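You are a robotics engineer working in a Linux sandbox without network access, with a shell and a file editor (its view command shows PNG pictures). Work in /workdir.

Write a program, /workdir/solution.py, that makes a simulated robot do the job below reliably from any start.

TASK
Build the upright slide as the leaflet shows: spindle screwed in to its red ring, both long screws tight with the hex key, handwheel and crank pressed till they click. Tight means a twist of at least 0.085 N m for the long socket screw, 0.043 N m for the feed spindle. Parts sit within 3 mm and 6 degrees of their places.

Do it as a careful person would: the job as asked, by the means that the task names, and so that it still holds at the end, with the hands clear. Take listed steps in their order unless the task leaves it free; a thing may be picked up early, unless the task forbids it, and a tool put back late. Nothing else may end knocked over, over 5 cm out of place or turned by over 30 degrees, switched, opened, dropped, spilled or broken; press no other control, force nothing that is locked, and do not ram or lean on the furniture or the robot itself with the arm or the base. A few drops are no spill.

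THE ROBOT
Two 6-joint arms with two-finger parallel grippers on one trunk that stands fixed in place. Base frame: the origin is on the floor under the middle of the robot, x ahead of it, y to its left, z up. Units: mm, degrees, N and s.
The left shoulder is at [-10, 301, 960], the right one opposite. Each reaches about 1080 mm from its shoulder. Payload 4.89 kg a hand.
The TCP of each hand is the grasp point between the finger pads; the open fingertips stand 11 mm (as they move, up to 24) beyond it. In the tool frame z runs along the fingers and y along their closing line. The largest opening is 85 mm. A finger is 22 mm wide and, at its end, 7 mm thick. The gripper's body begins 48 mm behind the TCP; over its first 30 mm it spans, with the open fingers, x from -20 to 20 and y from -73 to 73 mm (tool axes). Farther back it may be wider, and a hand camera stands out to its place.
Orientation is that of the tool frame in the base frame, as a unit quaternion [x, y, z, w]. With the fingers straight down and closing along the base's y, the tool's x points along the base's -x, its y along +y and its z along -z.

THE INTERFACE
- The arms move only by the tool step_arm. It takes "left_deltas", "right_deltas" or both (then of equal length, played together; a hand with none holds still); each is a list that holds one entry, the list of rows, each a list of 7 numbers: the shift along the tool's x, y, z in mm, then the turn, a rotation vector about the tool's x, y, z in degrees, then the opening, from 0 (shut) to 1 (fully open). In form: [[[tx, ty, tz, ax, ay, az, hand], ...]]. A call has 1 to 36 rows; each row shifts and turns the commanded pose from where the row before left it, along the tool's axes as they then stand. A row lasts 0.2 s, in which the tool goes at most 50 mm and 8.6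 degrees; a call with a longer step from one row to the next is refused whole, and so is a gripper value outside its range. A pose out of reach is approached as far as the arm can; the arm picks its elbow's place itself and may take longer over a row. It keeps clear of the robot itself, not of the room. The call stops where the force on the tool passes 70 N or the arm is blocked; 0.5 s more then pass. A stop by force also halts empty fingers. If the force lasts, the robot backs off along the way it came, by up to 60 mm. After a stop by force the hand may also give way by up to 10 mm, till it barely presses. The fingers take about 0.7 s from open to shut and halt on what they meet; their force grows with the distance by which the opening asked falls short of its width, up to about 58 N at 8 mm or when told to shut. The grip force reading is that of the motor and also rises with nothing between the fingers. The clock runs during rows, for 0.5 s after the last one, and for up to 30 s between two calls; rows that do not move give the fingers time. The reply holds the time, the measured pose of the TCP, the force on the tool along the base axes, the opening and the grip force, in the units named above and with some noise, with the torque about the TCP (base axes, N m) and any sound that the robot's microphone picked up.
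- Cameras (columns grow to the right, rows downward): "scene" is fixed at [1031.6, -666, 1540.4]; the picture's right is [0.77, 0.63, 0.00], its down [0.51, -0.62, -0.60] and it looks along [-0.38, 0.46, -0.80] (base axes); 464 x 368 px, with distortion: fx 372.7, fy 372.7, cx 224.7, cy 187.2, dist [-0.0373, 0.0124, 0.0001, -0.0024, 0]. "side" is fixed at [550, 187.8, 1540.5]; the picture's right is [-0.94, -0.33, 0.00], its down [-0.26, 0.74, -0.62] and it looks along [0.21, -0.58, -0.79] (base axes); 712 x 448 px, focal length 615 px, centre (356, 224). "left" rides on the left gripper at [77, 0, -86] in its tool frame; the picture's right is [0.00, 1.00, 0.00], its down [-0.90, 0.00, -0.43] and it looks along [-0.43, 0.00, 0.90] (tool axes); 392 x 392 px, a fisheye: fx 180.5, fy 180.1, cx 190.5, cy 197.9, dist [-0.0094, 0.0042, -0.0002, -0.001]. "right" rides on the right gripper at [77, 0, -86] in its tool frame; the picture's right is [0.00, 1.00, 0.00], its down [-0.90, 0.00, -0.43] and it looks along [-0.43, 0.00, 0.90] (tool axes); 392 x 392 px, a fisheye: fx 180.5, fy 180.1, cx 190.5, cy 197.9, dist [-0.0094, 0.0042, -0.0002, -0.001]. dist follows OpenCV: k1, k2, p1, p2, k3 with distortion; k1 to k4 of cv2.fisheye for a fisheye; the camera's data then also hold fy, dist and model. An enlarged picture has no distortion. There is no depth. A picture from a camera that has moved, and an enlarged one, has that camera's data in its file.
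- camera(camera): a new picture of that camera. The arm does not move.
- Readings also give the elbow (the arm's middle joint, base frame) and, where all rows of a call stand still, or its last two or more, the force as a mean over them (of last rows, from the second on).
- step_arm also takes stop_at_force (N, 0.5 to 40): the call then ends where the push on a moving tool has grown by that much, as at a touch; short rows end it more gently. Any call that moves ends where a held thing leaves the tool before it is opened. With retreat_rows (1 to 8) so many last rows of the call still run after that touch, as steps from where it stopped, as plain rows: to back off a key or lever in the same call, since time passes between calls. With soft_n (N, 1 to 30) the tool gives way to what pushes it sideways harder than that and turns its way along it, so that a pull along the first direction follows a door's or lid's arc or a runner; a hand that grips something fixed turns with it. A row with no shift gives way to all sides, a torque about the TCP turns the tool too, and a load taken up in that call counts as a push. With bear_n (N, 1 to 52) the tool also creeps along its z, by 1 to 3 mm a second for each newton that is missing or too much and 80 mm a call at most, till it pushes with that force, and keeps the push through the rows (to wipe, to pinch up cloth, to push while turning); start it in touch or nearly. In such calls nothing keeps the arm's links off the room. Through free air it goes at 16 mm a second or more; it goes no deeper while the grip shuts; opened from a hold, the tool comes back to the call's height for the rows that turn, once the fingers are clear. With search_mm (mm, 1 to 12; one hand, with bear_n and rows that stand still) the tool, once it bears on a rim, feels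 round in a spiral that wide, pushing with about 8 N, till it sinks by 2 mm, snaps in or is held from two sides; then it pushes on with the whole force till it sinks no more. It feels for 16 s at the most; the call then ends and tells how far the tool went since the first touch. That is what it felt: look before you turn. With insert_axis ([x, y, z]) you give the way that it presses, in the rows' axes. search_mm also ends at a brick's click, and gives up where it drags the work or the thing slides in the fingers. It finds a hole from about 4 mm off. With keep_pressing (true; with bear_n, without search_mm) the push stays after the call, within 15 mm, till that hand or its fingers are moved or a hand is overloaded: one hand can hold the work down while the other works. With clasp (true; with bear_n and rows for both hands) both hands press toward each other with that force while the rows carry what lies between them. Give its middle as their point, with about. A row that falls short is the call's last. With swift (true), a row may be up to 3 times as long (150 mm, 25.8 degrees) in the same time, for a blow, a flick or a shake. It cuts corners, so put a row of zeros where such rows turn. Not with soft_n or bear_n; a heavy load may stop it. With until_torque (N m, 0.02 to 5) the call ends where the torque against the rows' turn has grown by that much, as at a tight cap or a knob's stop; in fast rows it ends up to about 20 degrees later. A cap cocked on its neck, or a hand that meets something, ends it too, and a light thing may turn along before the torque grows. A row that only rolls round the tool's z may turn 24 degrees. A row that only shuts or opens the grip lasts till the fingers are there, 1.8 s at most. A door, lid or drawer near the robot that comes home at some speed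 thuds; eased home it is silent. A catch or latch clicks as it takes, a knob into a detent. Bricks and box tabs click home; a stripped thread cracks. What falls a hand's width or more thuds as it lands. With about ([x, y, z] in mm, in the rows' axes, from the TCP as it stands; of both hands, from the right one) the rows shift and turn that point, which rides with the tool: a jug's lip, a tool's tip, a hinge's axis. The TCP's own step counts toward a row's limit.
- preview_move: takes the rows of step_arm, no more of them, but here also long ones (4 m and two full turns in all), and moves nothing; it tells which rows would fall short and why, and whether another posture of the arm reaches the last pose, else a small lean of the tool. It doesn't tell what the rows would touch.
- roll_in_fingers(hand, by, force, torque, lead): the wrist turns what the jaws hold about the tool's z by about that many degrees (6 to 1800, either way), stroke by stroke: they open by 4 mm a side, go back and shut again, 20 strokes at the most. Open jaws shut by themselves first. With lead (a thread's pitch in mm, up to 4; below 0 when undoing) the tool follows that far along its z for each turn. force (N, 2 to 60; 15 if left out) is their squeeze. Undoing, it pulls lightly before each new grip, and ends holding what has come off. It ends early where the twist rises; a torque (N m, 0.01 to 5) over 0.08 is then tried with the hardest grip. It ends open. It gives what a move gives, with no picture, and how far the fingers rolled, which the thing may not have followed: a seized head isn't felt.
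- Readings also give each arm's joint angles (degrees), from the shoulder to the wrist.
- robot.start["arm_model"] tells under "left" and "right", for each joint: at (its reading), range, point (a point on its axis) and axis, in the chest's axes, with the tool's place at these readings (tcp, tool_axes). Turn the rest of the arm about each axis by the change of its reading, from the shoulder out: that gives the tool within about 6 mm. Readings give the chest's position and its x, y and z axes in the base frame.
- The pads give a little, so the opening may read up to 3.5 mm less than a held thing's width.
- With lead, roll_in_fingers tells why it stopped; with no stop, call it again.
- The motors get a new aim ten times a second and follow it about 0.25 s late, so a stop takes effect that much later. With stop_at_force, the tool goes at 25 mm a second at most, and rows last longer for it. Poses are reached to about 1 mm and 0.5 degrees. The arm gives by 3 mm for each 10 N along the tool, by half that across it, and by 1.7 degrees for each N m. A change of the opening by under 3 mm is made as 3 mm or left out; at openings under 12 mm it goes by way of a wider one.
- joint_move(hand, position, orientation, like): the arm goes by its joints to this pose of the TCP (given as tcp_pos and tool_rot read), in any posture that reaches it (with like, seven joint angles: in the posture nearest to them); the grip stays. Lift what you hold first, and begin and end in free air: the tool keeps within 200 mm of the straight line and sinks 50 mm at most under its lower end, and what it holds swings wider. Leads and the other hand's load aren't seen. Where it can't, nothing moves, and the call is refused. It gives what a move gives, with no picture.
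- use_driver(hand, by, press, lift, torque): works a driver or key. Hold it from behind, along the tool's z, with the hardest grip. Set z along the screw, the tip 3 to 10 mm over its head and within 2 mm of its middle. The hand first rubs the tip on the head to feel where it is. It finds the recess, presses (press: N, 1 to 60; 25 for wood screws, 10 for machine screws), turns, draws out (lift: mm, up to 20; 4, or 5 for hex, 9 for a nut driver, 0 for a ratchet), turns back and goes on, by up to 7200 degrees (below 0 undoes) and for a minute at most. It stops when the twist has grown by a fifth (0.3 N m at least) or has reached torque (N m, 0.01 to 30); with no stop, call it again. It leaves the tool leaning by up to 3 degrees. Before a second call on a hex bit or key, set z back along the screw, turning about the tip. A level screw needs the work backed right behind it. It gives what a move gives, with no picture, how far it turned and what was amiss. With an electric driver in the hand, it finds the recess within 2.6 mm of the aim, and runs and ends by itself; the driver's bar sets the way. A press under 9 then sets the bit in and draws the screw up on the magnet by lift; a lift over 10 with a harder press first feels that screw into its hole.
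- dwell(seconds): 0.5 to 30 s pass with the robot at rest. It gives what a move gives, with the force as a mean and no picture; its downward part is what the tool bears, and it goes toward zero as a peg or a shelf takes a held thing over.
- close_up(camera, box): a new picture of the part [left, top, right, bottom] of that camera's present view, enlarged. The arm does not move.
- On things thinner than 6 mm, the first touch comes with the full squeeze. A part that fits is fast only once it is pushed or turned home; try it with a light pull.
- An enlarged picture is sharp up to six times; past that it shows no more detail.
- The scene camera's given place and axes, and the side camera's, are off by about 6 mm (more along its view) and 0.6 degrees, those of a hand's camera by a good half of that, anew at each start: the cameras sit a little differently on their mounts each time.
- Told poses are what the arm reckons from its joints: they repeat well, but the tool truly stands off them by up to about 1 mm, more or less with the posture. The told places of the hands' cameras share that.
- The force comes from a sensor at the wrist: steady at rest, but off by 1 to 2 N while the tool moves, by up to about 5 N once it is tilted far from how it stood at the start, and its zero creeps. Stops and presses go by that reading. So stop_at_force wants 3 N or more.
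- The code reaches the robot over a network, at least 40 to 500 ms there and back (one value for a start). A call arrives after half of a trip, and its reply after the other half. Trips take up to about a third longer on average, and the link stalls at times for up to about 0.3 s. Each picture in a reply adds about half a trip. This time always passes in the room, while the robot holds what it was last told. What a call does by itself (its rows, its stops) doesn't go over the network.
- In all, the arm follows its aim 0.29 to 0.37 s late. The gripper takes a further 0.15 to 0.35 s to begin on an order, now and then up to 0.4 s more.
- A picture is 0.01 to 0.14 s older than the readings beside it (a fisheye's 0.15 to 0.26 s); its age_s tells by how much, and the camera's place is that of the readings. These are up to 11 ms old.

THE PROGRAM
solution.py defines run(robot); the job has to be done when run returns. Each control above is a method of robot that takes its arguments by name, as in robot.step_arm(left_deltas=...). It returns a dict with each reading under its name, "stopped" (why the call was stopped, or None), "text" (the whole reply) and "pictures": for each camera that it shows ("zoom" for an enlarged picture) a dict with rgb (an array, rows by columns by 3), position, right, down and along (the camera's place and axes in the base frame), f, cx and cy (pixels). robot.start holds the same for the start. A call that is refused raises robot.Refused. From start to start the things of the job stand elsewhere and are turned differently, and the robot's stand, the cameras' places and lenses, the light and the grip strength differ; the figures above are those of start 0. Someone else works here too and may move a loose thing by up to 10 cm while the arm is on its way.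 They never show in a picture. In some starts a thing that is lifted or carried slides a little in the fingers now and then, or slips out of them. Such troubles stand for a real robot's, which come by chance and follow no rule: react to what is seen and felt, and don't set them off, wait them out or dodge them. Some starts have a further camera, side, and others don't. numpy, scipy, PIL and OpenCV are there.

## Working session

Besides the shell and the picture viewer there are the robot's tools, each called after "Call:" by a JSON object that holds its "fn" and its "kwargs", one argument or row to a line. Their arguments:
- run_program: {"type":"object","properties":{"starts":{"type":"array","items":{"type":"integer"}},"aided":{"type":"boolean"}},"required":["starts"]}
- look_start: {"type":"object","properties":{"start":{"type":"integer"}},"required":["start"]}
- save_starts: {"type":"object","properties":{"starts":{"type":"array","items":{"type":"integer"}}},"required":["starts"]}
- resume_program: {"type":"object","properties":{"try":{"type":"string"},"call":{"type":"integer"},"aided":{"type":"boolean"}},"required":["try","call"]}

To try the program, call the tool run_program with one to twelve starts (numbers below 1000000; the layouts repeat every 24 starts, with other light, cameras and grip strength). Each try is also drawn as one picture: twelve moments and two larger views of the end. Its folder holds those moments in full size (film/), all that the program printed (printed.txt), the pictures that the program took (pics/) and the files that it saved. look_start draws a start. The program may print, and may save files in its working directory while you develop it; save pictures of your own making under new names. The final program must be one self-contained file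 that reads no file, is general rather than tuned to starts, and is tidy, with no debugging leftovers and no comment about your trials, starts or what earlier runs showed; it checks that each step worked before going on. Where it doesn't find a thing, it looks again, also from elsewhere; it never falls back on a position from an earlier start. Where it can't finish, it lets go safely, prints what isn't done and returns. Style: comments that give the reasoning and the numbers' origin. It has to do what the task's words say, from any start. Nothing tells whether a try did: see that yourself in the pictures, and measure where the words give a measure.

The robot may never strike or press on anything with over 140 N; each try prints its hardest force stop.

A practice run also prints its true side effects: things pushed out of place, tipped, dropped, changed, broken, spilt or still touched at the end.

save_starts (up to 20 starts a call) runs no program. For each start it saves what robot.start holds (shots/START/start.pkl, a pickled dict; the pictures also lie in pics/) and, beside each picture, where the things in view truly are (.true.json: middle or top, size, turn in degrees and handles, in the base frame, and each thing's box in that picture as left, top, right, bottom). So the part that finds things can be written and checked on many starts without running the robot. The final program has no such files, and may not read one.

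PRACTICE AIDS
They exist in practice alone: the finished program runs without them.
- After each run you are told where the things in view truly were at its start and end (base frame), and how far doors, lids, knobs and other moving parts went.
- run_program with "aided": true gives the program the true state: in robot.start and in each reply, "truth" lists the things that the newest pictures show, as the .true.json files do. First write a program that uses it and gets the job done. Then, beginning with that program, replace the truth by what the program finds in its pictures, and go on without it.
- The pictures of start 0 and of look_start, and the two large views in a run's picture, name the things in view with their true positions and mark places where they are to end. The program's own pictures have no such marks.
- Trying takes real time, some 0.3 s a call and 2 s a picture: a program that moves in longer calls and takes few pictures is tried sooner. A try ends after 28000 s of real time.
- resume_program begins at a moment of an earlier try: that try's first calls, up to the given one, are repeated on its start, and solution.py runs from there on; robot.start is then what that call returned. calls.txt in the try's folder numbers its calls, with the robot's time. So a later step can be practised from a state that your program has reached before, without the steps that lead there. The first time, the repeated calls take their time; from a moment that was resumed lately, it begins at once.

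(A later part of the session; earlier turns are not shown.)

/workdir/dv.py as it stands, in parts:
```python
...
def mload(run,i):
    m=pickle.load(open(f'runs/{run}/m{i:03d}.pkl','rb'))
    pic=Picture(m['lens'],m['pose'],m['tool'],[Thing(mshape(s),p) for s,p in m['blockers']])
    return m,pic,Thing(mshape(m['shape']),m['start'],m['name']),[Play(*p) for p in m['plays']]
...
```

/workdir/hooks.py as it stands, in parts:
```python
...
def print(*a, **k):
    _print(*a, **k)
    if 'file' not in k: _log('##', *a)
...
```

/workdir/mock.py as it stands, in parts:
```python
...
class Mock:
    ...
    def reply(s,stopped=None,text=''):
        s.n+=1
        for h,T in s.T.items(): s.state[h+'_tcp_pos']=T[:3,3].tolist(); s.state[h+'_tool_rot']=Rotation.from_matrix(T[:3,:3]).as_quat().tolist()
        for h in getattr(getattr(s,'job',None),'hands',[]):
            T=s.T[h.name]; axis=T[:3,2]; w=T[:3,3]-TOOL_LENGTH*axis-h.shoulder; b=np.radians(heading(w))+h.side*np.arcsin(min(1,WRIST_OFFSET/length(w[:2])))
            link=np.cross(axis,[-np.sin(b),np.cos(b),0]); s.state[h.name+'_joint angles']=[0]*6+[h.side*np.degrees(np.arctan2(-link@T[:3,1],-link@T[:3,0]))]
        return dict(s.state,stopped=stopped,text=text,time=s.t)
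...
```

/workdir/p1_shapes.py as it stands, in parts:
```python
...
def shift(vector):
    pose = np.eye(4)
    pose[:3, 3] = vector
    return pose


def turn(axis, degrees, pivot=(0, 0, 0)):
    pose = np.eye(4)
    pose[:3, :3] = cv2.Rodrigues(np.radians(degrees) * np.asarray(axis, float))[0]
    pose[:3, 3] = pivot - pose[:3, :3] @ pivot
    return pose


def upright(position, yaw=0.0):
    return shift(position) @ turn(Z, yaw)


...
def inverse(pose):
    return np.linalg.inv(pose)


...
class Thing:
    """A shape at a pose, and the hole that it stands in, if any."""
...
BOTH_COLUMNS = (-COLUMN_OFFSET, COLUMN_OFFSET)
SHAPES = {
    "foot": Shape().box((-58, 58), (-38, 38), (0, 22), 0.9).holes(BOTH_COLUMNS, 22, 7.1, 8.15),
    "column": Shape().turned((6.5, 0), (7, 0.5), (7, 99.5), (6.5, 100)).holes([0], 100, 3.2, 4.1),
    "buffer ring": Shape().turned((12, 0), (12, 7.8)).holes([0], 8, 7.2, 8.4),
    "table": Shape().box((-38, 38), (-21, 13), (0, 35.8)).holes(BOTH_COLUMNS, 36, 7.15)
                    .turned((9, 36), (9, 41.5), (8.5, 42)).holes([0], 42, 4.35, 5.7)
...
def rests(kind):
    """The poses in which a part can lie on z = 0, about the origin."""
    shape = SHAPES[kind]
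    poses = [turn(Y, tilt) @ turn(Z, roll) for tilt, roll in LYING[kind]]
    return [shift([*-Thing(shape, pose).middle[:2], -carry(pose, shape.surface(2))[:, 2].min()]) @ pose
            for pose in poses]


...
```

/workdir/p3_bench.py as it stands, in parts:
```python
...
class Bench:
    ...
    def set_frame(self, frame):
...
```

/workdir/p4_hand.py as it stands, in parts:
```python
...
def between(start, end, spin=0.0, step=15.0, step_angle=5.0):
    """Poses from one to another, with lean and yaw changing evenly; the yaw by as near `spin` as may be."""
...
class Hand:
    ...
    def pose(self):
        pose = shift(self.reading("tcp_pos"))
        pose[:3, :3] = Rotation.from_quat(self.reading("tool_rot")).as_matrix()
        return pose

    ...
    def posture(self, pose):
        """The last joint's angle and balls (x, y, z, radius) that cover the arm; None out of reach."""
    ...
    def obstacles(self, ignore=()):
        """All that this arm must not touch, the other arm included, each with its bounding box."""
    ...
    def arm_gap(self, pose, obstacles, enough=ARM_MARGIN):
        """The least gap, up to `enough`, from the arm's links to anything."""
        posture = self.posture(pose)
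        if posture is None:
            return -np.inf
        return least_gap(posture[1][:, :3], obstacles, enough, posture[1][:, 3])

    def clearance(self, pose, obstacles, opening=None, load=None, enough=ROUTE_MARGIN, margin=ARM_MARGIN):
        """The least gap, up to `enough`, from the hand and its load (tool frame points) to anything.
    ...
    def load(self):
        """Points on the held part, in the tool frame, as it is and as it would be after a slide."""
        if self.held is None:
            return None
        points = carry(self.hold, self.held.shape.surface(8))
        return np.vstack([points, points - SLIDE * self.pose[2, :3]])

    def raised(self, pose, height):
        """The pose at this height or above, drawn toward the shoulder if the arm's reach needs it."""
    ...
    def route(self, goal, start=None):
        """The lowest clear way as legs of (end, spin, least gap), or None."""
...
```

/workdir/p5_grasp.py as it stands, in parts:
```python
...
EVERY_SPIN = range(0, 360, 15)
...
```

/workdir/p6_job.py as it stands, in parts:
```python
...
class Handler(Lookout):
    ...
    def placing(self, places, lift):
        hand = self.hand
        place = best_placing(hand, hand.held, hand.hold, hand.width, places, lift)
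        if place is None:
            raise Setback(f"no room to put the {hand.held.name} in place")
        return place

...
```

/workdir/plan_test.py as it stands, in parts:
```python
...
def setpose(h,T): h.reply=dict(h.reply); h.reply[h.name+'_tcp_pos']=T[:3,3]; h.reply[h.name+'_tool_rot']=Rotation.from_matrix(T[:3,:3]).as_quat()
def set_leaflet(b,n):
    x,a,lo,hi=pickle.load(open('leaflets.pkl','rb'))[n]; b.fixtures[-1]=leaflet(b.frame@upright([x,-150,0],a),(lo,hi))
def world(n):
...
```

View /workdir/runs/055_start258/film.png

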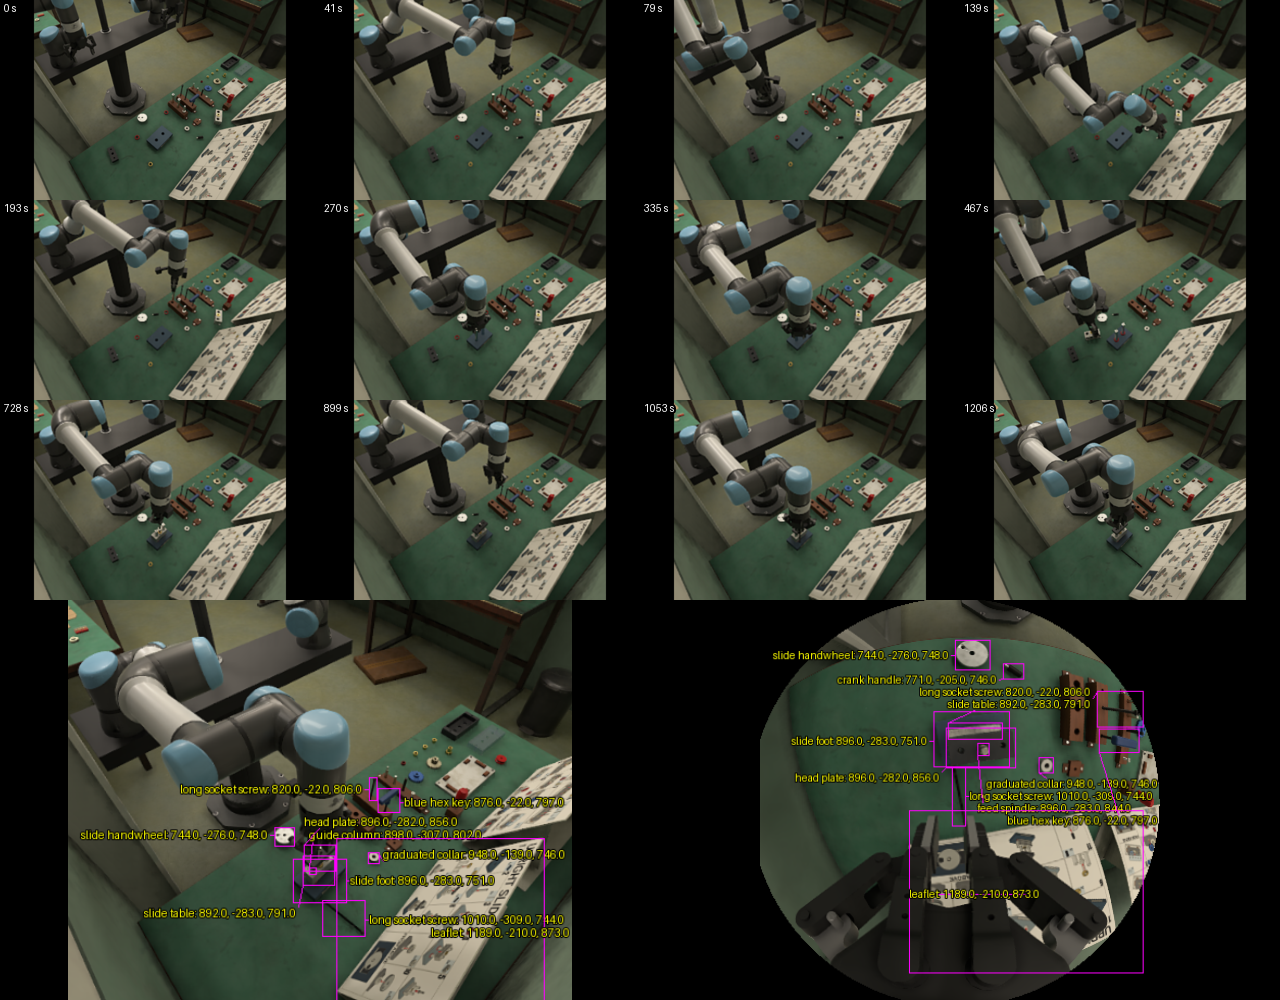

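```bash
cd /workdir; sed -n 214,252p runs/055_start258/log.txt | cut -c1-260; cat mock.py
```

```text
[ 890.3|339]     step_arm {'stop_at_force': 8, 'soft_n': 3} [895.6, -281.9, 872.7] F [0.1, 0.2, -0.1] T [-0.07, 0.01, 0.0] w 31.9 stopped in row 14 (right hand): the force on the tool changed by as mu
[ 890.3|339] lower_onto ('miss', array([0.18, 0.02, 0.01])) cpu 0.8
[ 895.6|342] attempt ('=======', 'fit', [('head plate', 0)], True) cpu 3.7
[ 898.5|344] look tilt 0 dist 160 f 831 cpu 0.2
[ 898.5|344]   match55 inspect screw q0.91 [0.13 2.16] [780.98 -21.5  744.76] 
[ 906.0|347]   settle [  0.15  -0.03 -14.89] 0.10 [0.15 0.07 0.01] 0.10
[ 908.9|348]     step_arm {'stop_at_force': 6} [786.1, -22.2, 881.8] F [-0.2, 0.5, -0.3] T [0.0, 0.02, 0.02] w 23.5 
[ 912.8|350] pick ('screw', '[786.15 -21.83 881.81] z[-0.04  0.   -1.  ] yaw -30', 24, 'w', 9.5, 'hold', '[  0.04  -0.   137.34] z[ 0.  0. -1.] yaw -120') cpu 0.0
[ 920.6|353] look tilt 0 dist 375 f 662 cpu 0.5
[ 920.6|353]   match56 find_again foot q0.99 [-0.03 -0.15  0.43] [ 895.9  -281.08  740.75] 
[ 924.4|355] look tilt 0 dist 170 f 830 cpu 0.2
[ 924.4|355]   match57 aim face q0.86 [ 0.09 -0.85] [ 893.21 -258.09  864.75] 
[ 924.4|356]   match58 hold screw q0.94 [-0.27 -0.19 -0.54  0.05  0.01] [ 937.08 -317.6   806.66] 
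[ 924.4|356] measure_hold (True, '[ -1.05   0.38 137.34] z[ 0.01 -0.   -1.  ] yaw -120') cpu 0.5
[ 924.4|356] lower_onto RAISED no clear way for the arm
[ 924.4|356] ##   setback: no clear way for the arm
[ 938.2|361] look tilt 0 dist 374 f 667 cpu 0.2
[ 938.2|361]   match59 find_again foot q0.99 [ 0.03  0.4  -0.17] [ 896.3  -281.24  740.75] 
[ 941.9|363] look tilt 0 dist 171 f 836 cpu 0.2
[ 941.9|363]   match60 aim face q0.89 [-0.28 -0.65] [ 893.23 -258.06  864.75] 
[ 945.5|365]   match61 hold screw q0.93 [-0.23 -0.12 -0.58 -0.04 -0.01] [ 936.26 -317.    826.77] 
[ 945.5|365] measure_hold (True, '[ -1.23   0.37 137.32] z[ 0.01 -0.   -1.  ] yaw -120') cpu 0.5
[ 945.5|365] lower_onto RAISED no clear way for the arm
[ 945.5|365] ##   setback: no clear way for the arm
[ 950.2|366] ##   setback: no clear way for the arm
[ 961.5|371] look tilt 0 dist 374 f 667 cpu 0.2
[ 961.5|371]   match62 find_again foot q0.99 [ 0.02 -0.06  0.04] [ 896.25 -281.2   740.75] 
[ 965.2|373] look tilt 0 dist 170 f 836 cpu 0.2
[ 965.2|373]   match63 aim face q0.90 [-0.24 -0.91] [ 893.21 -258.27  864.75] 
[ 968.8|375]   match64 hold screw q0.94 [-0.2  -0.12 -0.59  0.03  0.  ] [ 935.77 -317.64  825.56] 
[ 968.8|375] measure_hold (True, '[ -1.18   0.29 137.33] z[ 0.01 -0.   -1.  ] yaw -120') cpu 0.5
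[ 968.8|375] lower_onto RAISED no clear way for the arm
[ 968.8|375] ##   setback: no clear way for the arm
[ 989.6|383] look tilt 0 dist 240 f 831 cpu 0.4
[ 989.6|383]   match65 aim face q0.99 [-0.12  0.63] [781.47 -20.91 776.75] 
[ 989.6|384]   match66 hold screw q0.93 [-0.26 -0.17 -0.49 -0.24 -0.03] [840.63  26.03 789.2 ] 
[ 989.6|384] measure_hold (True, '[ -1.24   0.38 137.3 ] z[ 0.01 -0.   -1.  ] yaw -120') cpu 0.5
[ 995.9|388]   match67 seat screw q0.93 [-0.06] [781.22 -20.54 795.15] 
[ 995.9|388] measure_hold (True, '[ -1.24   0.38 137.24] z[ 0.01 -0.   -1.  ] yaw -120') cpu 0.2
"""runs the whole program on a kinematic stand-in: true places, perfect matches"""
import sys
import dv
from dv import *
from plan_test import names,set_leaflet
G=dv.__dict__
class Mock:
    class Refused(Exception): pass
    def __init__(s,n):
        s.start=pickle.load(open(f'shots/{n}/start.pkl','rb')); s.state={k:v for k,v in s.start.items() if k!='pictures'}; s.T={}; s.t=0; s.n=0; s.width=0; s.pics=0
        for h in ('left','right'):
            T=shift(s.start[h+'_tcp_pos']); T[:3,:3]=Rotation.from_quat(s.start[h+'_tool_rot']).as_matrix(); s.T[h]=T
    def reply(s,stopped=None,text=''):
        s.n+=1
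        for h,T in s.T.items(): s.state[h+'_tcp_pos']=T[:3,3].tolist(); s.state[h+'_tool_rot']=Rotation.from_matrix(T[:3,:3]).as_quat().tolist()
        for h in getattr(getattr(s,'job',None),'hands',[]):
            T=s.T[h.name]; axis=T[:3,2]; w=T[:3,3]-TOOL_LENGTH*axis-h.shoulder; b=np.radians(heading(w))+h.side*np.arcsin(min(1,WRIST_OFFSET/length(w[:2])))
            link=np.cross(axis,[-np.sin(b),np.cos(b),0]); s.state[h.name+'_joint angles']=[0]*6+[h.side*np.degrees(np.arctan2(-link@T[:3,1],-link@T[:3,0]))]
        return dict(s.state,stopped=stopped,text=text,time=s.t)
    def step_arm(s,**k):
        h='left' if 'left_deltas' in k else 'right'; rows=k[h+'_deltas'][0]; assert 1<=len(rows)<=36
        for r in rows:
            assert length(r[:3])<=50 and (length(r[3:6])<=8.6 or abs(r[5])<=24 and length(r[:5])==0) and 0<=r[6]<=1,r
            D=shift(r[:3]); D[:3,:3]=Rotation.from_rotvec(r[3:6],degrees=True).as_matrix(); s.T[h]=s.T[h]@D; s.t+=0.2
            if r[6]>0: s.width=0
            s.state[h+'_gripper_width']=max(r[6]*85,s.width)
        s.t+=1
        return s.reply(text='heard: snap' if 'bear_n' in k else '')
    def close_up(s,camera,box):
        C=s.T[camera]@NOMINAL_MOUNT; s.pics+=1
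        return dict(s.reply(),pictures={'zoom':dict(rgb=np.zeros((8,8,3),np.uint8),right=C[:3,0],down=C[:3,1],along=C[:3,2],position=C[:3,3],f=500,cx=4,cy=4)})
    def roll_in_fingers(s,hand,**k):
        s.T[hand]=shift(-9*Z)@s.T[hand]; s.width=0; s.state[hand+'_gripper_width']=18; s.t+=140; return s.reply('the twist rose')
    def use_driver(s,hand,**k):
        s.T[hand]=shift(-15*Z)@s.T[hand]@turn(Z,0); s.t+=160; return s.reply('the twist has grown','turned: 2100')
def fuzz(n,seed):
    from plan_test import world
    rng=np.random.default_rng(seed); j=world(n); b=j.bench; loose=[p for p in b.parts if not p.hole]; moved=[]
    for p in loose: p.pose=shift([*rng.uniform(-0.7,0.7,2),1.3])@p.pose
    for i in rng.permutation(len(loose))[:3 if 1000<=seed<2000 else 0]:
        p=loose[i]
        for _ in range(200):
            d=rng.uniform(30,100)*upright((0,0,0),rng.uniform(0,360))[:3,0]; pose=shift(d)@turn(Z,rng.uniform(-180,180),p.middle)@p.pose
            m=p.middle+d; q=carry(inverse(b.frame),m)
            if b.gap(p,pose)>12 and q[0]<240 and -440<q[1]<130 and length((m-j.hand.shoulder)[:2])<1040: p.pose=pose; moved.append(p.name); break
    return [(p.name,p.pose) for p in loose],moved
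def simulate(n,verbose=False):
    seed=n; n=n%24
    r=Mock(n); out=[]; fuzzed=fuzz(n,seed)[0] if seed>=24 else None
    rng=np.random.default_rng(seed); noisy=seed>=24
    def mmatch(pic,thing,plays):
        am=np.array([rng.normal(0,0.25 if p.pivot is None else 0.15) for p in plays])*noisy
        return Match(displaced(thing.pose,plays,am),0.9,am)
    G['match']=mmatch; G['edge_fit']=lambda p,t:0
    o,ex,ey=rackframe(n); F=upright(o+noisy*(rng.normal(0,0.6,3)+[0,0,1.3]),heading(ex)+noisy*rng.normal(0,0.2)); G['rack_guesses']=lambda p:[(1,F)]
    victim=[None]
    if seed>=2000: victim[0]=rng.choice(['buffer ring']*2+['table','head plate','collar','handwheel','thrust ring','crank'])
    def inspect(s,part):
        if part.name==victim[0]:
            victim[0]=None; b=s.bench
            for _ in range(300):
                d=rng.uniform(50,95)*upright((0,0,0),rng.uniform(0,360))[:3,0]; pose=shift(d)@turn(Z,rng.uniform(-30,30),part.middle)@part.pose
                m=part.middle+d; q=carry(inverse(b.frame),m)
                if b.gap(part,pose)>15 and q[0]<265 and -450<q[1]<165: part.pose=pose; out.append(f'someone {part.name} {q[:2].round()} reach {length((m-s.hand.shoulder)[:2]):.0f}'); break
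        Lookout.inspect(s,part)
    Job.inspect=inspect
    init=Job.__init__
    def finit(s,robot): Handler.__init__(s,robot); r.job=s
    Job.__init__=finit
    Hand.calibrate=lambda s,si,a,height_error:a
    Picture.likeness=lambda s,c,p:np.float32([1])
    todo=[t for t in truth(n) if t['name'] in names]
    def recognise(s,pics,part,instead_of=()): return [recognise1(s,part.name)]
    def recognise1(s,kind):
        if fuzzed is not None:
            t=next((t for t in fuzzed if t[0]==kind),None)
            if t is None: return s.frame@shift([150,-330,0])@rests(kind)[0]
            fuzzed[:]=[u for u in fuzzed if u is not t]; return t[1]
        t=next((t for t in todo if names[t['name']]==kind),None)
        if t is None: return s.frame@shift([150,-330,0])@rests(kind)[0]
        todo.remove(t); return upright([*t['centre'][:2],740],t['yaw']+{'crank':-90,'foot':180}.get(kind,0))@G['rests'](kind)[0]
    Bench.recognise=recognise
    Bench.find_leaflet=lambda s,p:set_leaflet(s,n)
    def lower(s,distance,force,step=3,**o):
        f=sys._getframe(1); who=f.f_code.co_name
        if who in('touch','set_down'): s.line(shift(-(12 if who=='touch' else 10)*Z)@s.pose,step); return True
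        s.line(shift(-distance*Z)@s.pose,step)
        if who=='pick':
            r.width=f.f_locals['grasp'].width; g=f.f_locals['grasp']; lean=round(np.degrees(np.arccos(-g.pose[2,2])))
            if sys._getframe(2).f_code.co_name!='fetch' or lean>20: out.append(f"{sys._getframe(2).f_code.co_name} {f.f_locals['part'].name} {lean}")
        return False
    Hand.lower=lower
    def descend(s,goal):
        s.hand.line(shift((goal[2,3]+9*sys._getframe(1).f_locals['is_rest']-s.hand.held.position[2])*Z)@s.hand.pose,1.6)
    Job.descend=descend
    def drive(s,screw,bottom):
        h=s.hand; ob=h.obstacles(); p=s.stroke_start(carry(screw.pose,screw.shape.high*Z)-10*Z); h.line(p)
        g=min(h.clearance(p@turn(Z,a),ob,margin=5) for a in range(0,325,20))
        if g<8: out.append(f'drive gap {g:.0f}')
        h.roll(150); h.roll(-150); h.rise(14); screw.pose=shift(-6*Z)@screw.pose; r.t+=90; return True
    Job.drive=drive
    stand=Handler.stand
    def stood(s,part,options):
        stand(s,part,options)
        if sys._getframe(1).f_code.co_name!='return_key': out.append(f'stand {part.name} {carry(inverse(s.bench.frame),part.position).round()}')
    Job.stand=stood
    look=Hand.look
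    def looked(s,point,*a,**k):
        p=look(s,point,*a,**k); tilt=np.degrees(np.arccos((p.eye-point)[2]/length(p.eye-point))); who=sys._getframe(1)
        if tilt>10 and who.f_code.co_name in('aim','inspect'): out.append(f"{who.f_code.co_name}:{getattr(who.f_locals.get('part') or s.held,'name','')}@{tilt:.0f}")
        return p
    Hand.look=looked
    G['print']=lambda *a:out.append('>>'+' '.join(map(str,a)))
    t0=time.time()
    try: run(r)
    finally: Hand.look=look
    print(seed,f'L{n}',*out,f'{r.n} calls {r.pics} pics {r.t:.0f}s cpu {time.time()-t0:.0f}',sep=' | ',flush=True)
if __name__=='__main__':
    for n in (map(int,sys.argv[1:]) if sys.argv[1:] else range(24)): simulate(n)
```

```bash
cd /workdir; cat plan_test.py dv.py; grep -n -E "survey|calibrate|relocate|pick \(" runs/055_start258/log.txt | cut -c1-420; sed -n '350,372p' runs/055_start258/calls.txt | cut -c1-200
```

```text
"""plans all grasps offline from the true places"""
from dv import *
np.set_printoptions(precision=0,suppress=True)
names={'slide foot':'foot','red buffer ring':'buffer ring','slide table':'table','thrust ring':'thrust ring','head plate':'head plate','graduated collar':'collar','slide handwheel':'handwheel','crank handle':'crank'}
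class R: pass
def setpose(h,T): h.reply=dict(h.reply); h.reply[h.name+'_tcp_pos']=T[:3,3]; h.reply[h.name+'_tool_rot']=Rotation.from_matrix(T[:3,:3]).as_quat()
def set_leaflet(b,n):
    x,a,lo,hi=pickle.load(open('leaflets.pkl','rb'))[n]; b.fixtures[-1]=leaflet(b.frame@upright([x,-150,0],a),(lo,hi))
def world(n):
    r=R(); r.start=pickle.load(open(f'shots/{n}/start.pkl','rb')); j=Job(r); o,ex,ey=rackframe(n); j.bench.set_frame(upright(o,heading(ex))); j.bench.unsurveyed=False; set_leaflet(j.bench,n)
    mid=carry(j.bench.frame,[*(MAT_LOW+MAT_HIGH)/2,0]); j.hand=min(j.hands,key=lambda h:length(h.shoulder-mid))
    for h in j.hands: h.travel=(lambda h:lambda goal:setpose(h,goal))(h)
    j.hand.other.park()
    for t in truth(n):
        if t['name'] in names:
            k=names[t['name']]; j.bench.parts.append(Thing(SHAPES[k],upright([*t['centre'][:2],740],t['yaw']+{'crank':-90,'foot':180}.get(k,0))@rests(k)[0],k))
    return j
if __name__=='__main__':
  for n in (map(int,sys.argv[1:]) if sys.argv[1:] else range(24)):
    j=world(n); out=[]; t0=time.time(); foot=j.foot; h=j.hand
    def lean(g): return round(np.degrees(np.arccos(-g.pose[2,2])))
    def pick(part,g): j.last=(part,g)
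    def set_down(places):
        part,g=j.last; out.append(f'move {part.name} lean {lean(g)} w{g.width} by {length(places[0][:3,3]-part.position):.0f}'); part.pose=places[0]
    def rack(key,spins): out.append(f'turn key {spins[0]}'); key.pose=j.bench.free_hole(key)@turn(Z,spins[0])
    j.pick=pick; j.set_down=set_down; j.rack=rack; j.inspect=j.read_label=lambda p:None
    try: j.ready_foot()
    except Setback as e: out.append(f'!!! {e}'); j.built=[foot]
    for seat in [*COLUMN_SEATS,*RING_SEATS,TABLE_SEAT,SPINDLE_SEAT,THRUST_SEAT,PLATE_SEAT,*SCREW_SEATS,Seat('key',-24,136,136,[]),COLLAR_SEAT,WHEEL_SEAT,CRANK_SEAT]:
        part=[p for p in j.named(seat.kind) if p not in j.built][0]; fall=RING_FALL*(seat.kind=='buffer ring')
        places=[foot.pose@upright([seat.x,0,seat.home+fall],s) for s in seat.spins]; lift=seat.entry-seat.home-fall+12
        try:
            j.fetch(part,places,lift); g=j.last[1]
            if lean(g) not in (0,20): out.append(f'{part.name} lean {lean(g)}')
            p=best_placing(h,part,g.hold,g.width,places,lift)
        except Setback as e: out.append(f'!!! {e}'); p=places[0]
        if seat.kind=='key': part.pose=j.bench.free_hole(part); continue
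        part.pose=shift(-(fall+{'spindle':9,'screw':6,'handwheel':1.2}.get(seat.kind,0))*Z)@p
        j.built.append(part)
    print(n,h.name,*out,f'{time.time()-t0:.0f}s',sep=' | ',flush=True)
"""offline helpers: exec the parts, overlays"""
import sys, time, os
import tools
from tools import load, corr, hstack, vstack, gam, save, truth, rackframe, glob, json, pickle, Image
for f in ('p1_shapes.py','p2_vision.py','p3_bench.py','p4_hand.py','p5_grasp.py','p6_job.py'):
    if os.path.exists(f): exec(compile(open(f).read(),f,'exec'))
def overlay(pic,shape,pose,scale=1.5,g=0.7,text=None,crop=False):
    o=Outline(pic,shape,pose,[Play(X,1)],np.zeros(1))
    im=cv2.resize(gam(np.asarray(pic.lens['rgb']),g),None,fx=scale,fy=scale,interpolation=cv2.INTER_CUBIC)
    if len(o.points):
        px,n,_=o.at(np.zeros(1)); st=pic.edge_strength(px,n,1)
        q=(px+0.5)*scale-0.5
        for p,s in zip(q,st):
            cv2.circle(im,tuple(np.round(p).astype(int)),0 if scale<2.5 else 1,(255,255,0) if s>0.25 else (255,0,255),-1)
        if crop:
            lo=np.maximum(q.min(0)-25,0).astype(int); hi=(q.max(0)+25).astype(int); im=im[lo[1]:hi[1],lo[0]:hi[0]].copy()
    if text: cv2.putText(im,text,(3,12),0,0.42,(255,255,255))
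    return im
def tile(ims,cols): return vstack([hstack(ims[i:i+cols]) for i in range(0,len(ims),cols)])
def mshape(v):
    s=Shape(); s.__dict__.update(v); s.circles=[(*c,0)[:3] for c in s.circles]; return s
def mload(run,i):
    m=pickle.load(open(f'runs/{run}/m{i:03d}.pkl','rb'))
    pic=Picture(m['lens'],m['pose'],m['tool'],[Thing(mshape(s),p) for s,p in m['blockers']])
    return m,pic,Thing(mshape(m['shape']),m['start'],m['name']),[Play(*p) for p in m['plays']]
def overlay(pic,thing,scale=1.5,g=0.7,text=None,crop=False):
    o=Outline(pic,thing,[Play(X,1)],np.zeros(1))
    im=cv2.resize(gam(np.asarray(pic.lens['rgb']),g),None,fx=scale,fy=scale,interpolation=cv2.INTER_CUBIC)
    if len(o.points):
        px,n,_=o.at(np.zeros(1)); st=pic.edge_strength(px,n,1); q=(px+0.5)*scale-0.5
        for p,s in zip(q,st): cv2.circle(im,tuple(np.round(p).astype(int)),0 if scale<2.5 else 1,(255,255,0) if s>0.25 else (255,0,255),-1)
        if crop:
            lo=np.maximum(q.min(0)-25,0).astype(int); hi=(q.max(0)+25).astype(int); im=im[lo[1]:hi[1],lo[0]:hi[0]].copy()
    if text: cv2.putText(im,text,(3,12),0,0.42,(255,255,255))
    return im
np.set_printoptions(precision=2,suppress=True,linewidth=200)
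11:[  48.4| 20] calibrate (array([ 2.14,  4.43, -2.62]), array([0.19, 0.07, 0.33]), np.float64(739.4729317656702)) cpu 0.1
14:[  57.2| 24] calibrate (array([ 2.13,  4.75, -3.74]), array([0.14, 0.11, 0.25]), np.float64(740.7484629852104)) cpu 0.1
29:[ 100.7| 50] survey [('foot', [895.0, -282.0, 752.0]), ('table', [1015.0, 37.0, 762.0]), ('handwheel', [744.0, -275.0, 749.0]), ('head plate', [814.0, -509.0, 749.0]), ('collar', [949.0, -138.0, 747.0]), ('crank', [1027.0, -125.0, 747.0]), ('buffer ring', [816.0, -366.0, 745.0]), ('buffer ring', [799.0, -148.0, 745.0]), ('thrust ring', [968.0, -402.0, 744.0])] cpu 18.2
43:[ 152.7| 67] pick ('crank', '[1028.43 -121.25  767.23] z[ 0.32  0.48 -0.82] yaw 57', 27, 'w', 12.9, 'hold', '[30.17 -0.    3.97] z[-0.82 -0.    0.57] yaw 180') cpu 0.1
53:[ 191.9| 86] pick ('column', '[784.92 -89.62 848.87] z[-0.  0. -1.] yaw 40', 28, 'w', 14.0, 'hold', '[ -0.42   0.   104.35] z[ 0. -0. -1.] yaw -50') cpu 0.0
70:[ 249.1|116] pick ('column', '[829.93 -89.18 848.87] z[-0. -0. -1.] yaw -10', 28, 'w', 13.7, 'hold', '[ -0.22  -0.   103.85] z[ 0.  0. -1.] yaw -100') cpu 0.0
87:[ 299.8|144] pick ('buffer ring', '[ 816.58 -366.48  764.69] z[ 0. -0. -1.] yaw -20', 38, 'w', 23.2, 'hold', '[ 0.33 -0.   23.95] z[ 0. -0. -1.] yaw -20') cpu 0.0
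105:[ 356.4|172] pick ('buffer ring', '[ 798.78 -148.49  764.69] z[ 0. -0. -1.] yaw -70', 38, 'w', 23.2, 'hold', '[-0.5   0.   23.25] z[ 0. -0. -1.] yaw -70') cpu 0.0
124:[ 426.8|202] pick ('table', '[1012.85   36.29  777.51] z[ 0.58  0.4  -0.71] yaw -145', 85, 'w', 75.9, 'hold', '[-27.79   0.    24.89] z[ 0.71 -0.   -0.71] yaw 90') cpu 0.0
129:[ 454.1|212] relocate ('table', array([ 795.34, -379.51,  761.75])) cpu 4.6
135:[ 481.2|223] pick ('table', '[ 795.11 -378.18  782.65] z[-0. -0. -1.] yaw -115', 48, 'w', 33.9, 'hold', '[ 0.12 -4.   42.16] z[ 0. -0. -1.] yaw 180') cpu 0.1
154:[ 541.0|249] pick ('spindle', '[874.97 -89.72 829.9 ] z[-0.    0.01 -1.  ] yaw 100', 24, 'w', 10.1, 'hold', '[ 0.17  0.   85.05] z[ 0.  0. -1.] yaw 10') cpu 0.0
177:[ 755.0|280] pick ('thrust ring', '[ 967.6  -402.4   764.84] z[ 0. -0. -1.] yaw -90', 34, 'w', 19.9, 'hold', '[-0.33  0.   23.95] z[-0. -0. -1.] yaw -90') cpu 0.0
194:[ 815.0|306] pick ('head plate', '[ 814.11 -509.17  759.46] z[-0.13 -0.56 -0.82] yaw -103', 85, 'w', 75.9, 'hold', '[10.53 -0.   15.15] z[-0.57  0.   -0.82] yaw 90') cpu 0.0
199:[ 832.1|315] relocate ('head plate', array([ 795.34, -379.51,  748.75])) cpu 1.0
204:[ 861.8|326] pick ('head plate', '[ 796.   -378.73  764.83] z[ 0. -0. -1.] yaw -12', 46, 'w', 31.9, 'hold', '[-0.14  0.   23.95] z[ 0.    0.01 -1.  ] yaw -180') cpu 0.0
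221:[ 912.8|350] pick ('screw', '[786.15 -21.83 881.81] z[-0.04  0.   -1.  ] yaw -30', 24, 'w', 9.5, 'hold', '[  0.04  -0.   137.34] z[ 0.  0. -1.] yaw -120') cpu 0.0
262:[1036.4|407] pick ('screw', '[780.9  -21.49 881.9 ] z[ 0.  0. -1.] yaw 0', 24, 'w', 9.2, 'hold', '[  0.     0.   137.36] z[ 0.  0. -1.] yaw -135') cpu 0.0
350 912.8 s step_arm
351 915.5 s step_arm
352 920.6 s step_arm
353 921.0 s close_up
354 924.4 s step_arm
355 924.7 s close_up
356 925.3 s close_up
357 929.3 s step_arm
358 931.1 s step_arm
359 934.3 s step_arm
360 938.2 s step_arm
361 938.6 s close_up
362 941.9 s step_arm
363 942.2 s close_up
364 945.5 s step_arm
365 945.8 s close_up
366 950.2 s step_arm
367 953.5 s step_arm
368 955.4 s step_arm
369 957.5 s step_arm
370 961.5 s step_arm
371 961.8 s close_up
372 965.2 s step_arm
```

```bash
cd /workdir; cat > d26.py <<'E'
from plan_test import *
import dv
np.set_printoptions(precision=1,suppress=True)
m,pic,thing,_=mload('055_start258',58)
j=world(18); b=j.bench; h=j.hand
b.set_frame(shift([0,0,0.75])@b.frame); set_leaflet(b,18)
foot=Thing(SHAPES['foot'],upright([895.9,-281.08,740.75],-84),'foot')
j.built=[foot]
def add(k,x,z):
    j.built.append(Thing(SHAPES[k],foot.pose@shift([x,0,z]),k))
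for x in BOTH_COLUMNS: add('column',x,12); add('buffer ring',x,22)
add('table',0,30); add('spindle',0,61); add('thrust ring',0,104.5); add('head plate',0,108)
screws=[p for p in b.parts if p.name=='screw']
b.parts=j.built+screws+[j.key]+[Thing(SHAPES['handwheel'],upright([744,-275,740.75]),'handwheel'),Thing(SHAPES['collar'],upright([949,-138,740.75]),'collar'),Thing(SHAPES['crank'],upright([771,-205,740.75],57)@rests('crank')[0],'crank')]
setpose(h,m['tool']); h.reply['right_gripper_width']=9.5; h.reply['right_joint angles']=[0]*7
s=screws[0]; s.hole=None; h.held=s; h.hold=h.rough_hold=inverse(m['tool'])@m['found']; s.pose=m['found']
print(h.pose,h.shoulder)
places=[foot.pose@upright([-24,0,12],sp) for sp in EVERY_SPIN]
place=j.placing(places,124)
goal=shift(130*Z)@place@inverse(h.hold); print(goal,h.posture(goal) and h.posture(goal)[0])
ob=h.obstacles(); load=h.load()
print('clear',h.clearance(h.pose,ob,load=load),h.clearance(goal,ob,load=load),h.arm_gap(h.pose,ob,60),h.arm_gap(goal,ob,60))
r=h.route(goal); print(r and [(l[0][:3,3],l[1],l[2]) for l in r])
for z in range(950,1100,25): print(z,h.raised(h.pose,z)[:3,3],h.clearance(h.raised(h.pose,z),ob,load=load), h.raised(goal,z)[:3,3])
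E
python3 d26.py
```

```text
[[  -0.6    0.8    0.   935.8]
 [   0.8    0.6    0.  -317.5]
 [   0.     0.    -1.   944. ]
 [   0.     0.     0.     1. ]] [  59.9 -420.   960.1]
[[  -0.6    0.8   -0.   893.7]
 [   0.8    0.6    0.  -257.5]
 [   0.    -0.    -1.  1020.1]
 [   0.     0.     0.     1. ]] -55.86162119995752
clear 14 10.000583845653978 60 60
None
950 [ 935.8 -317.5  950. ] 14 [ 893.7 -257.5 1020.1]
975 [ 935.8 -317.5  975. ] 14 [ 893.7 -257.5 1020.1]
1000 [ 927.9 -318.4 1000. ] 10.721051097790637 [ 893.7 -257.5 1020.1]
1025 [ 919.9 -319.4 1025. ] 14 [ 893.7 -257.5 1025. ]
1050 [ 904.  -321.2 1050. ] 14 [ 893.7 -257.5 1050. ]
1075 [ 896.1 -322.1 1075. ] 14 [ 885.9 -259.  1075. ]
```

```bash
cd /workdir; cat >> d26.py <<'E'
start=h.pose
for z in range(944,1100,25):
    a,c=h.raised(start,z),h.raised(goal,z)
    for u,v in ((start,a),(a,c),(c,goal)):
        ps=between(u,v); print(z,[(round(h.clearance(p,ob,load=load,margin=6),1) if h.posture(p) else None) for p in ps])
for sw in (8,-8):
    aside=turn(Z,sw,h.shoulder)@start
    print(sw,[(round(h.clearance(p,ob,load=load,margin=6),1) if h.posture(p) else None) for p in between(start,aside)])
    for z in (1094,1044):
        a,c=h.raised(aside,z),h.raised(goal,z)
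        for u,v in ((aside,a),(a,c),(c,goal)):
            print('  ',z,[(round(h.clearance(p,ob,load=load,margin=6),1) if h.posture(p) else None) for p in between(u,v)])
E
python3 d26.py | tail -36
```

```text
1075 [ 896.1 -322.1 1075. ] 14 [ 885.9 -259.  1075. ]
944 [14]
944 [np.float64(13.0), np.float64(8.5), np.float64(4.0), np.float64(-0.5), np.float64(-5.1), np.float64(-7.6), np.float64(0.5), np.float64(10.0)]
944 [np.float64(10.0)]
969 [14, 14]
969 [np.float64(11.7), np.float64(5.6), np.float64(-0.4), np.float64(-6.4), np.float64(1.5), np.float64(10.0)]
969 [np.float64(10.0)]
994 [14, 14, np.float64(12.4), np.float64(10.6)]
994 [np.float64(4.3), np.float64(-1.5), np.float64(-0.4), np.float64(4.8), np.float64(10.0)]
994 [np.float64(10.0)]
1019 [14, np.float64(12.9), np.float64(10.5), np.float64(8.2), np.float64(6.1), np.float64(9.9)]
1019 [np.float64(9.1), np.float64(9.3), np.float64(1.1), np.float64(4.5), np.float64(10.0)]
1019 [np.float64(10.0)]
1044 [14, np.float64(11.5), np.float64(8.5), np.float64(5.7), np.float64(6.3), 14, 14]
1044 [14, 14, np.float64(11.9), np.float64(13.4), 14]
1044 [14, np.float64(10.0)]
1069 [np.float64(13.7), np.float64(9.6), np.float64(5.8), np.float64(2.5), np.float64(3.4), 14, 14, 14, 14]
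1069 [14, 14, 14, 14, 14]
1069 [14, 14, 14, np.float64(10.0)]
1094 [np.float64(13.7), np.float64(9.7), np.float64(6.0), np.float64(2.8), np.float64(2.2), 14, 14, 14, 14, 14, 14]
1094 [14, 14, 14, 14, 14]
1094 [14, 14, 14, 14, 14, np.float64(10.0)]
8 [14, 14, 14, np.float64(13.1), np.float64(12.0), np.float64(11.2), 14, 14, 14]
   1094 [14, 14, 14, 14, 14, 14, 14, 14, 14, 14, 14]
   1094 [14, 14, 14, 14]
   1094 [14, 14, 14, 14, 14, np.float64(10.0)]
   1044 [14, 14, 14, 14, 14, 14, 14]
   1044 [14, 14, 14, 14]
   1044 [14, np.float64(10.0)]
-8 [14, 14, 14, 14, 14, 14, 14, -inf, -inf]
   1094 [-inf, -inf, -inf, -inf, -inf, -inf, -inf, -inf, -inf, -inf, -inf]
   1094 [-inf, 14, 14, 14, 14, 14, 14, 14, 14, 14, 14, 14]
   1094 [14, 14, 14, 14, 14, np.float64(10.0)]
   1044 [-inf, -inf, -inf, -inf, -inf, -inf, -inf]
   1044 [-inf, 14, 14, 14, 14, 14, 14, 14, 14, 14, np.float64(11.9), np.float64(12.7), 14]
   1044 [14, np.float64(10.0)]
```

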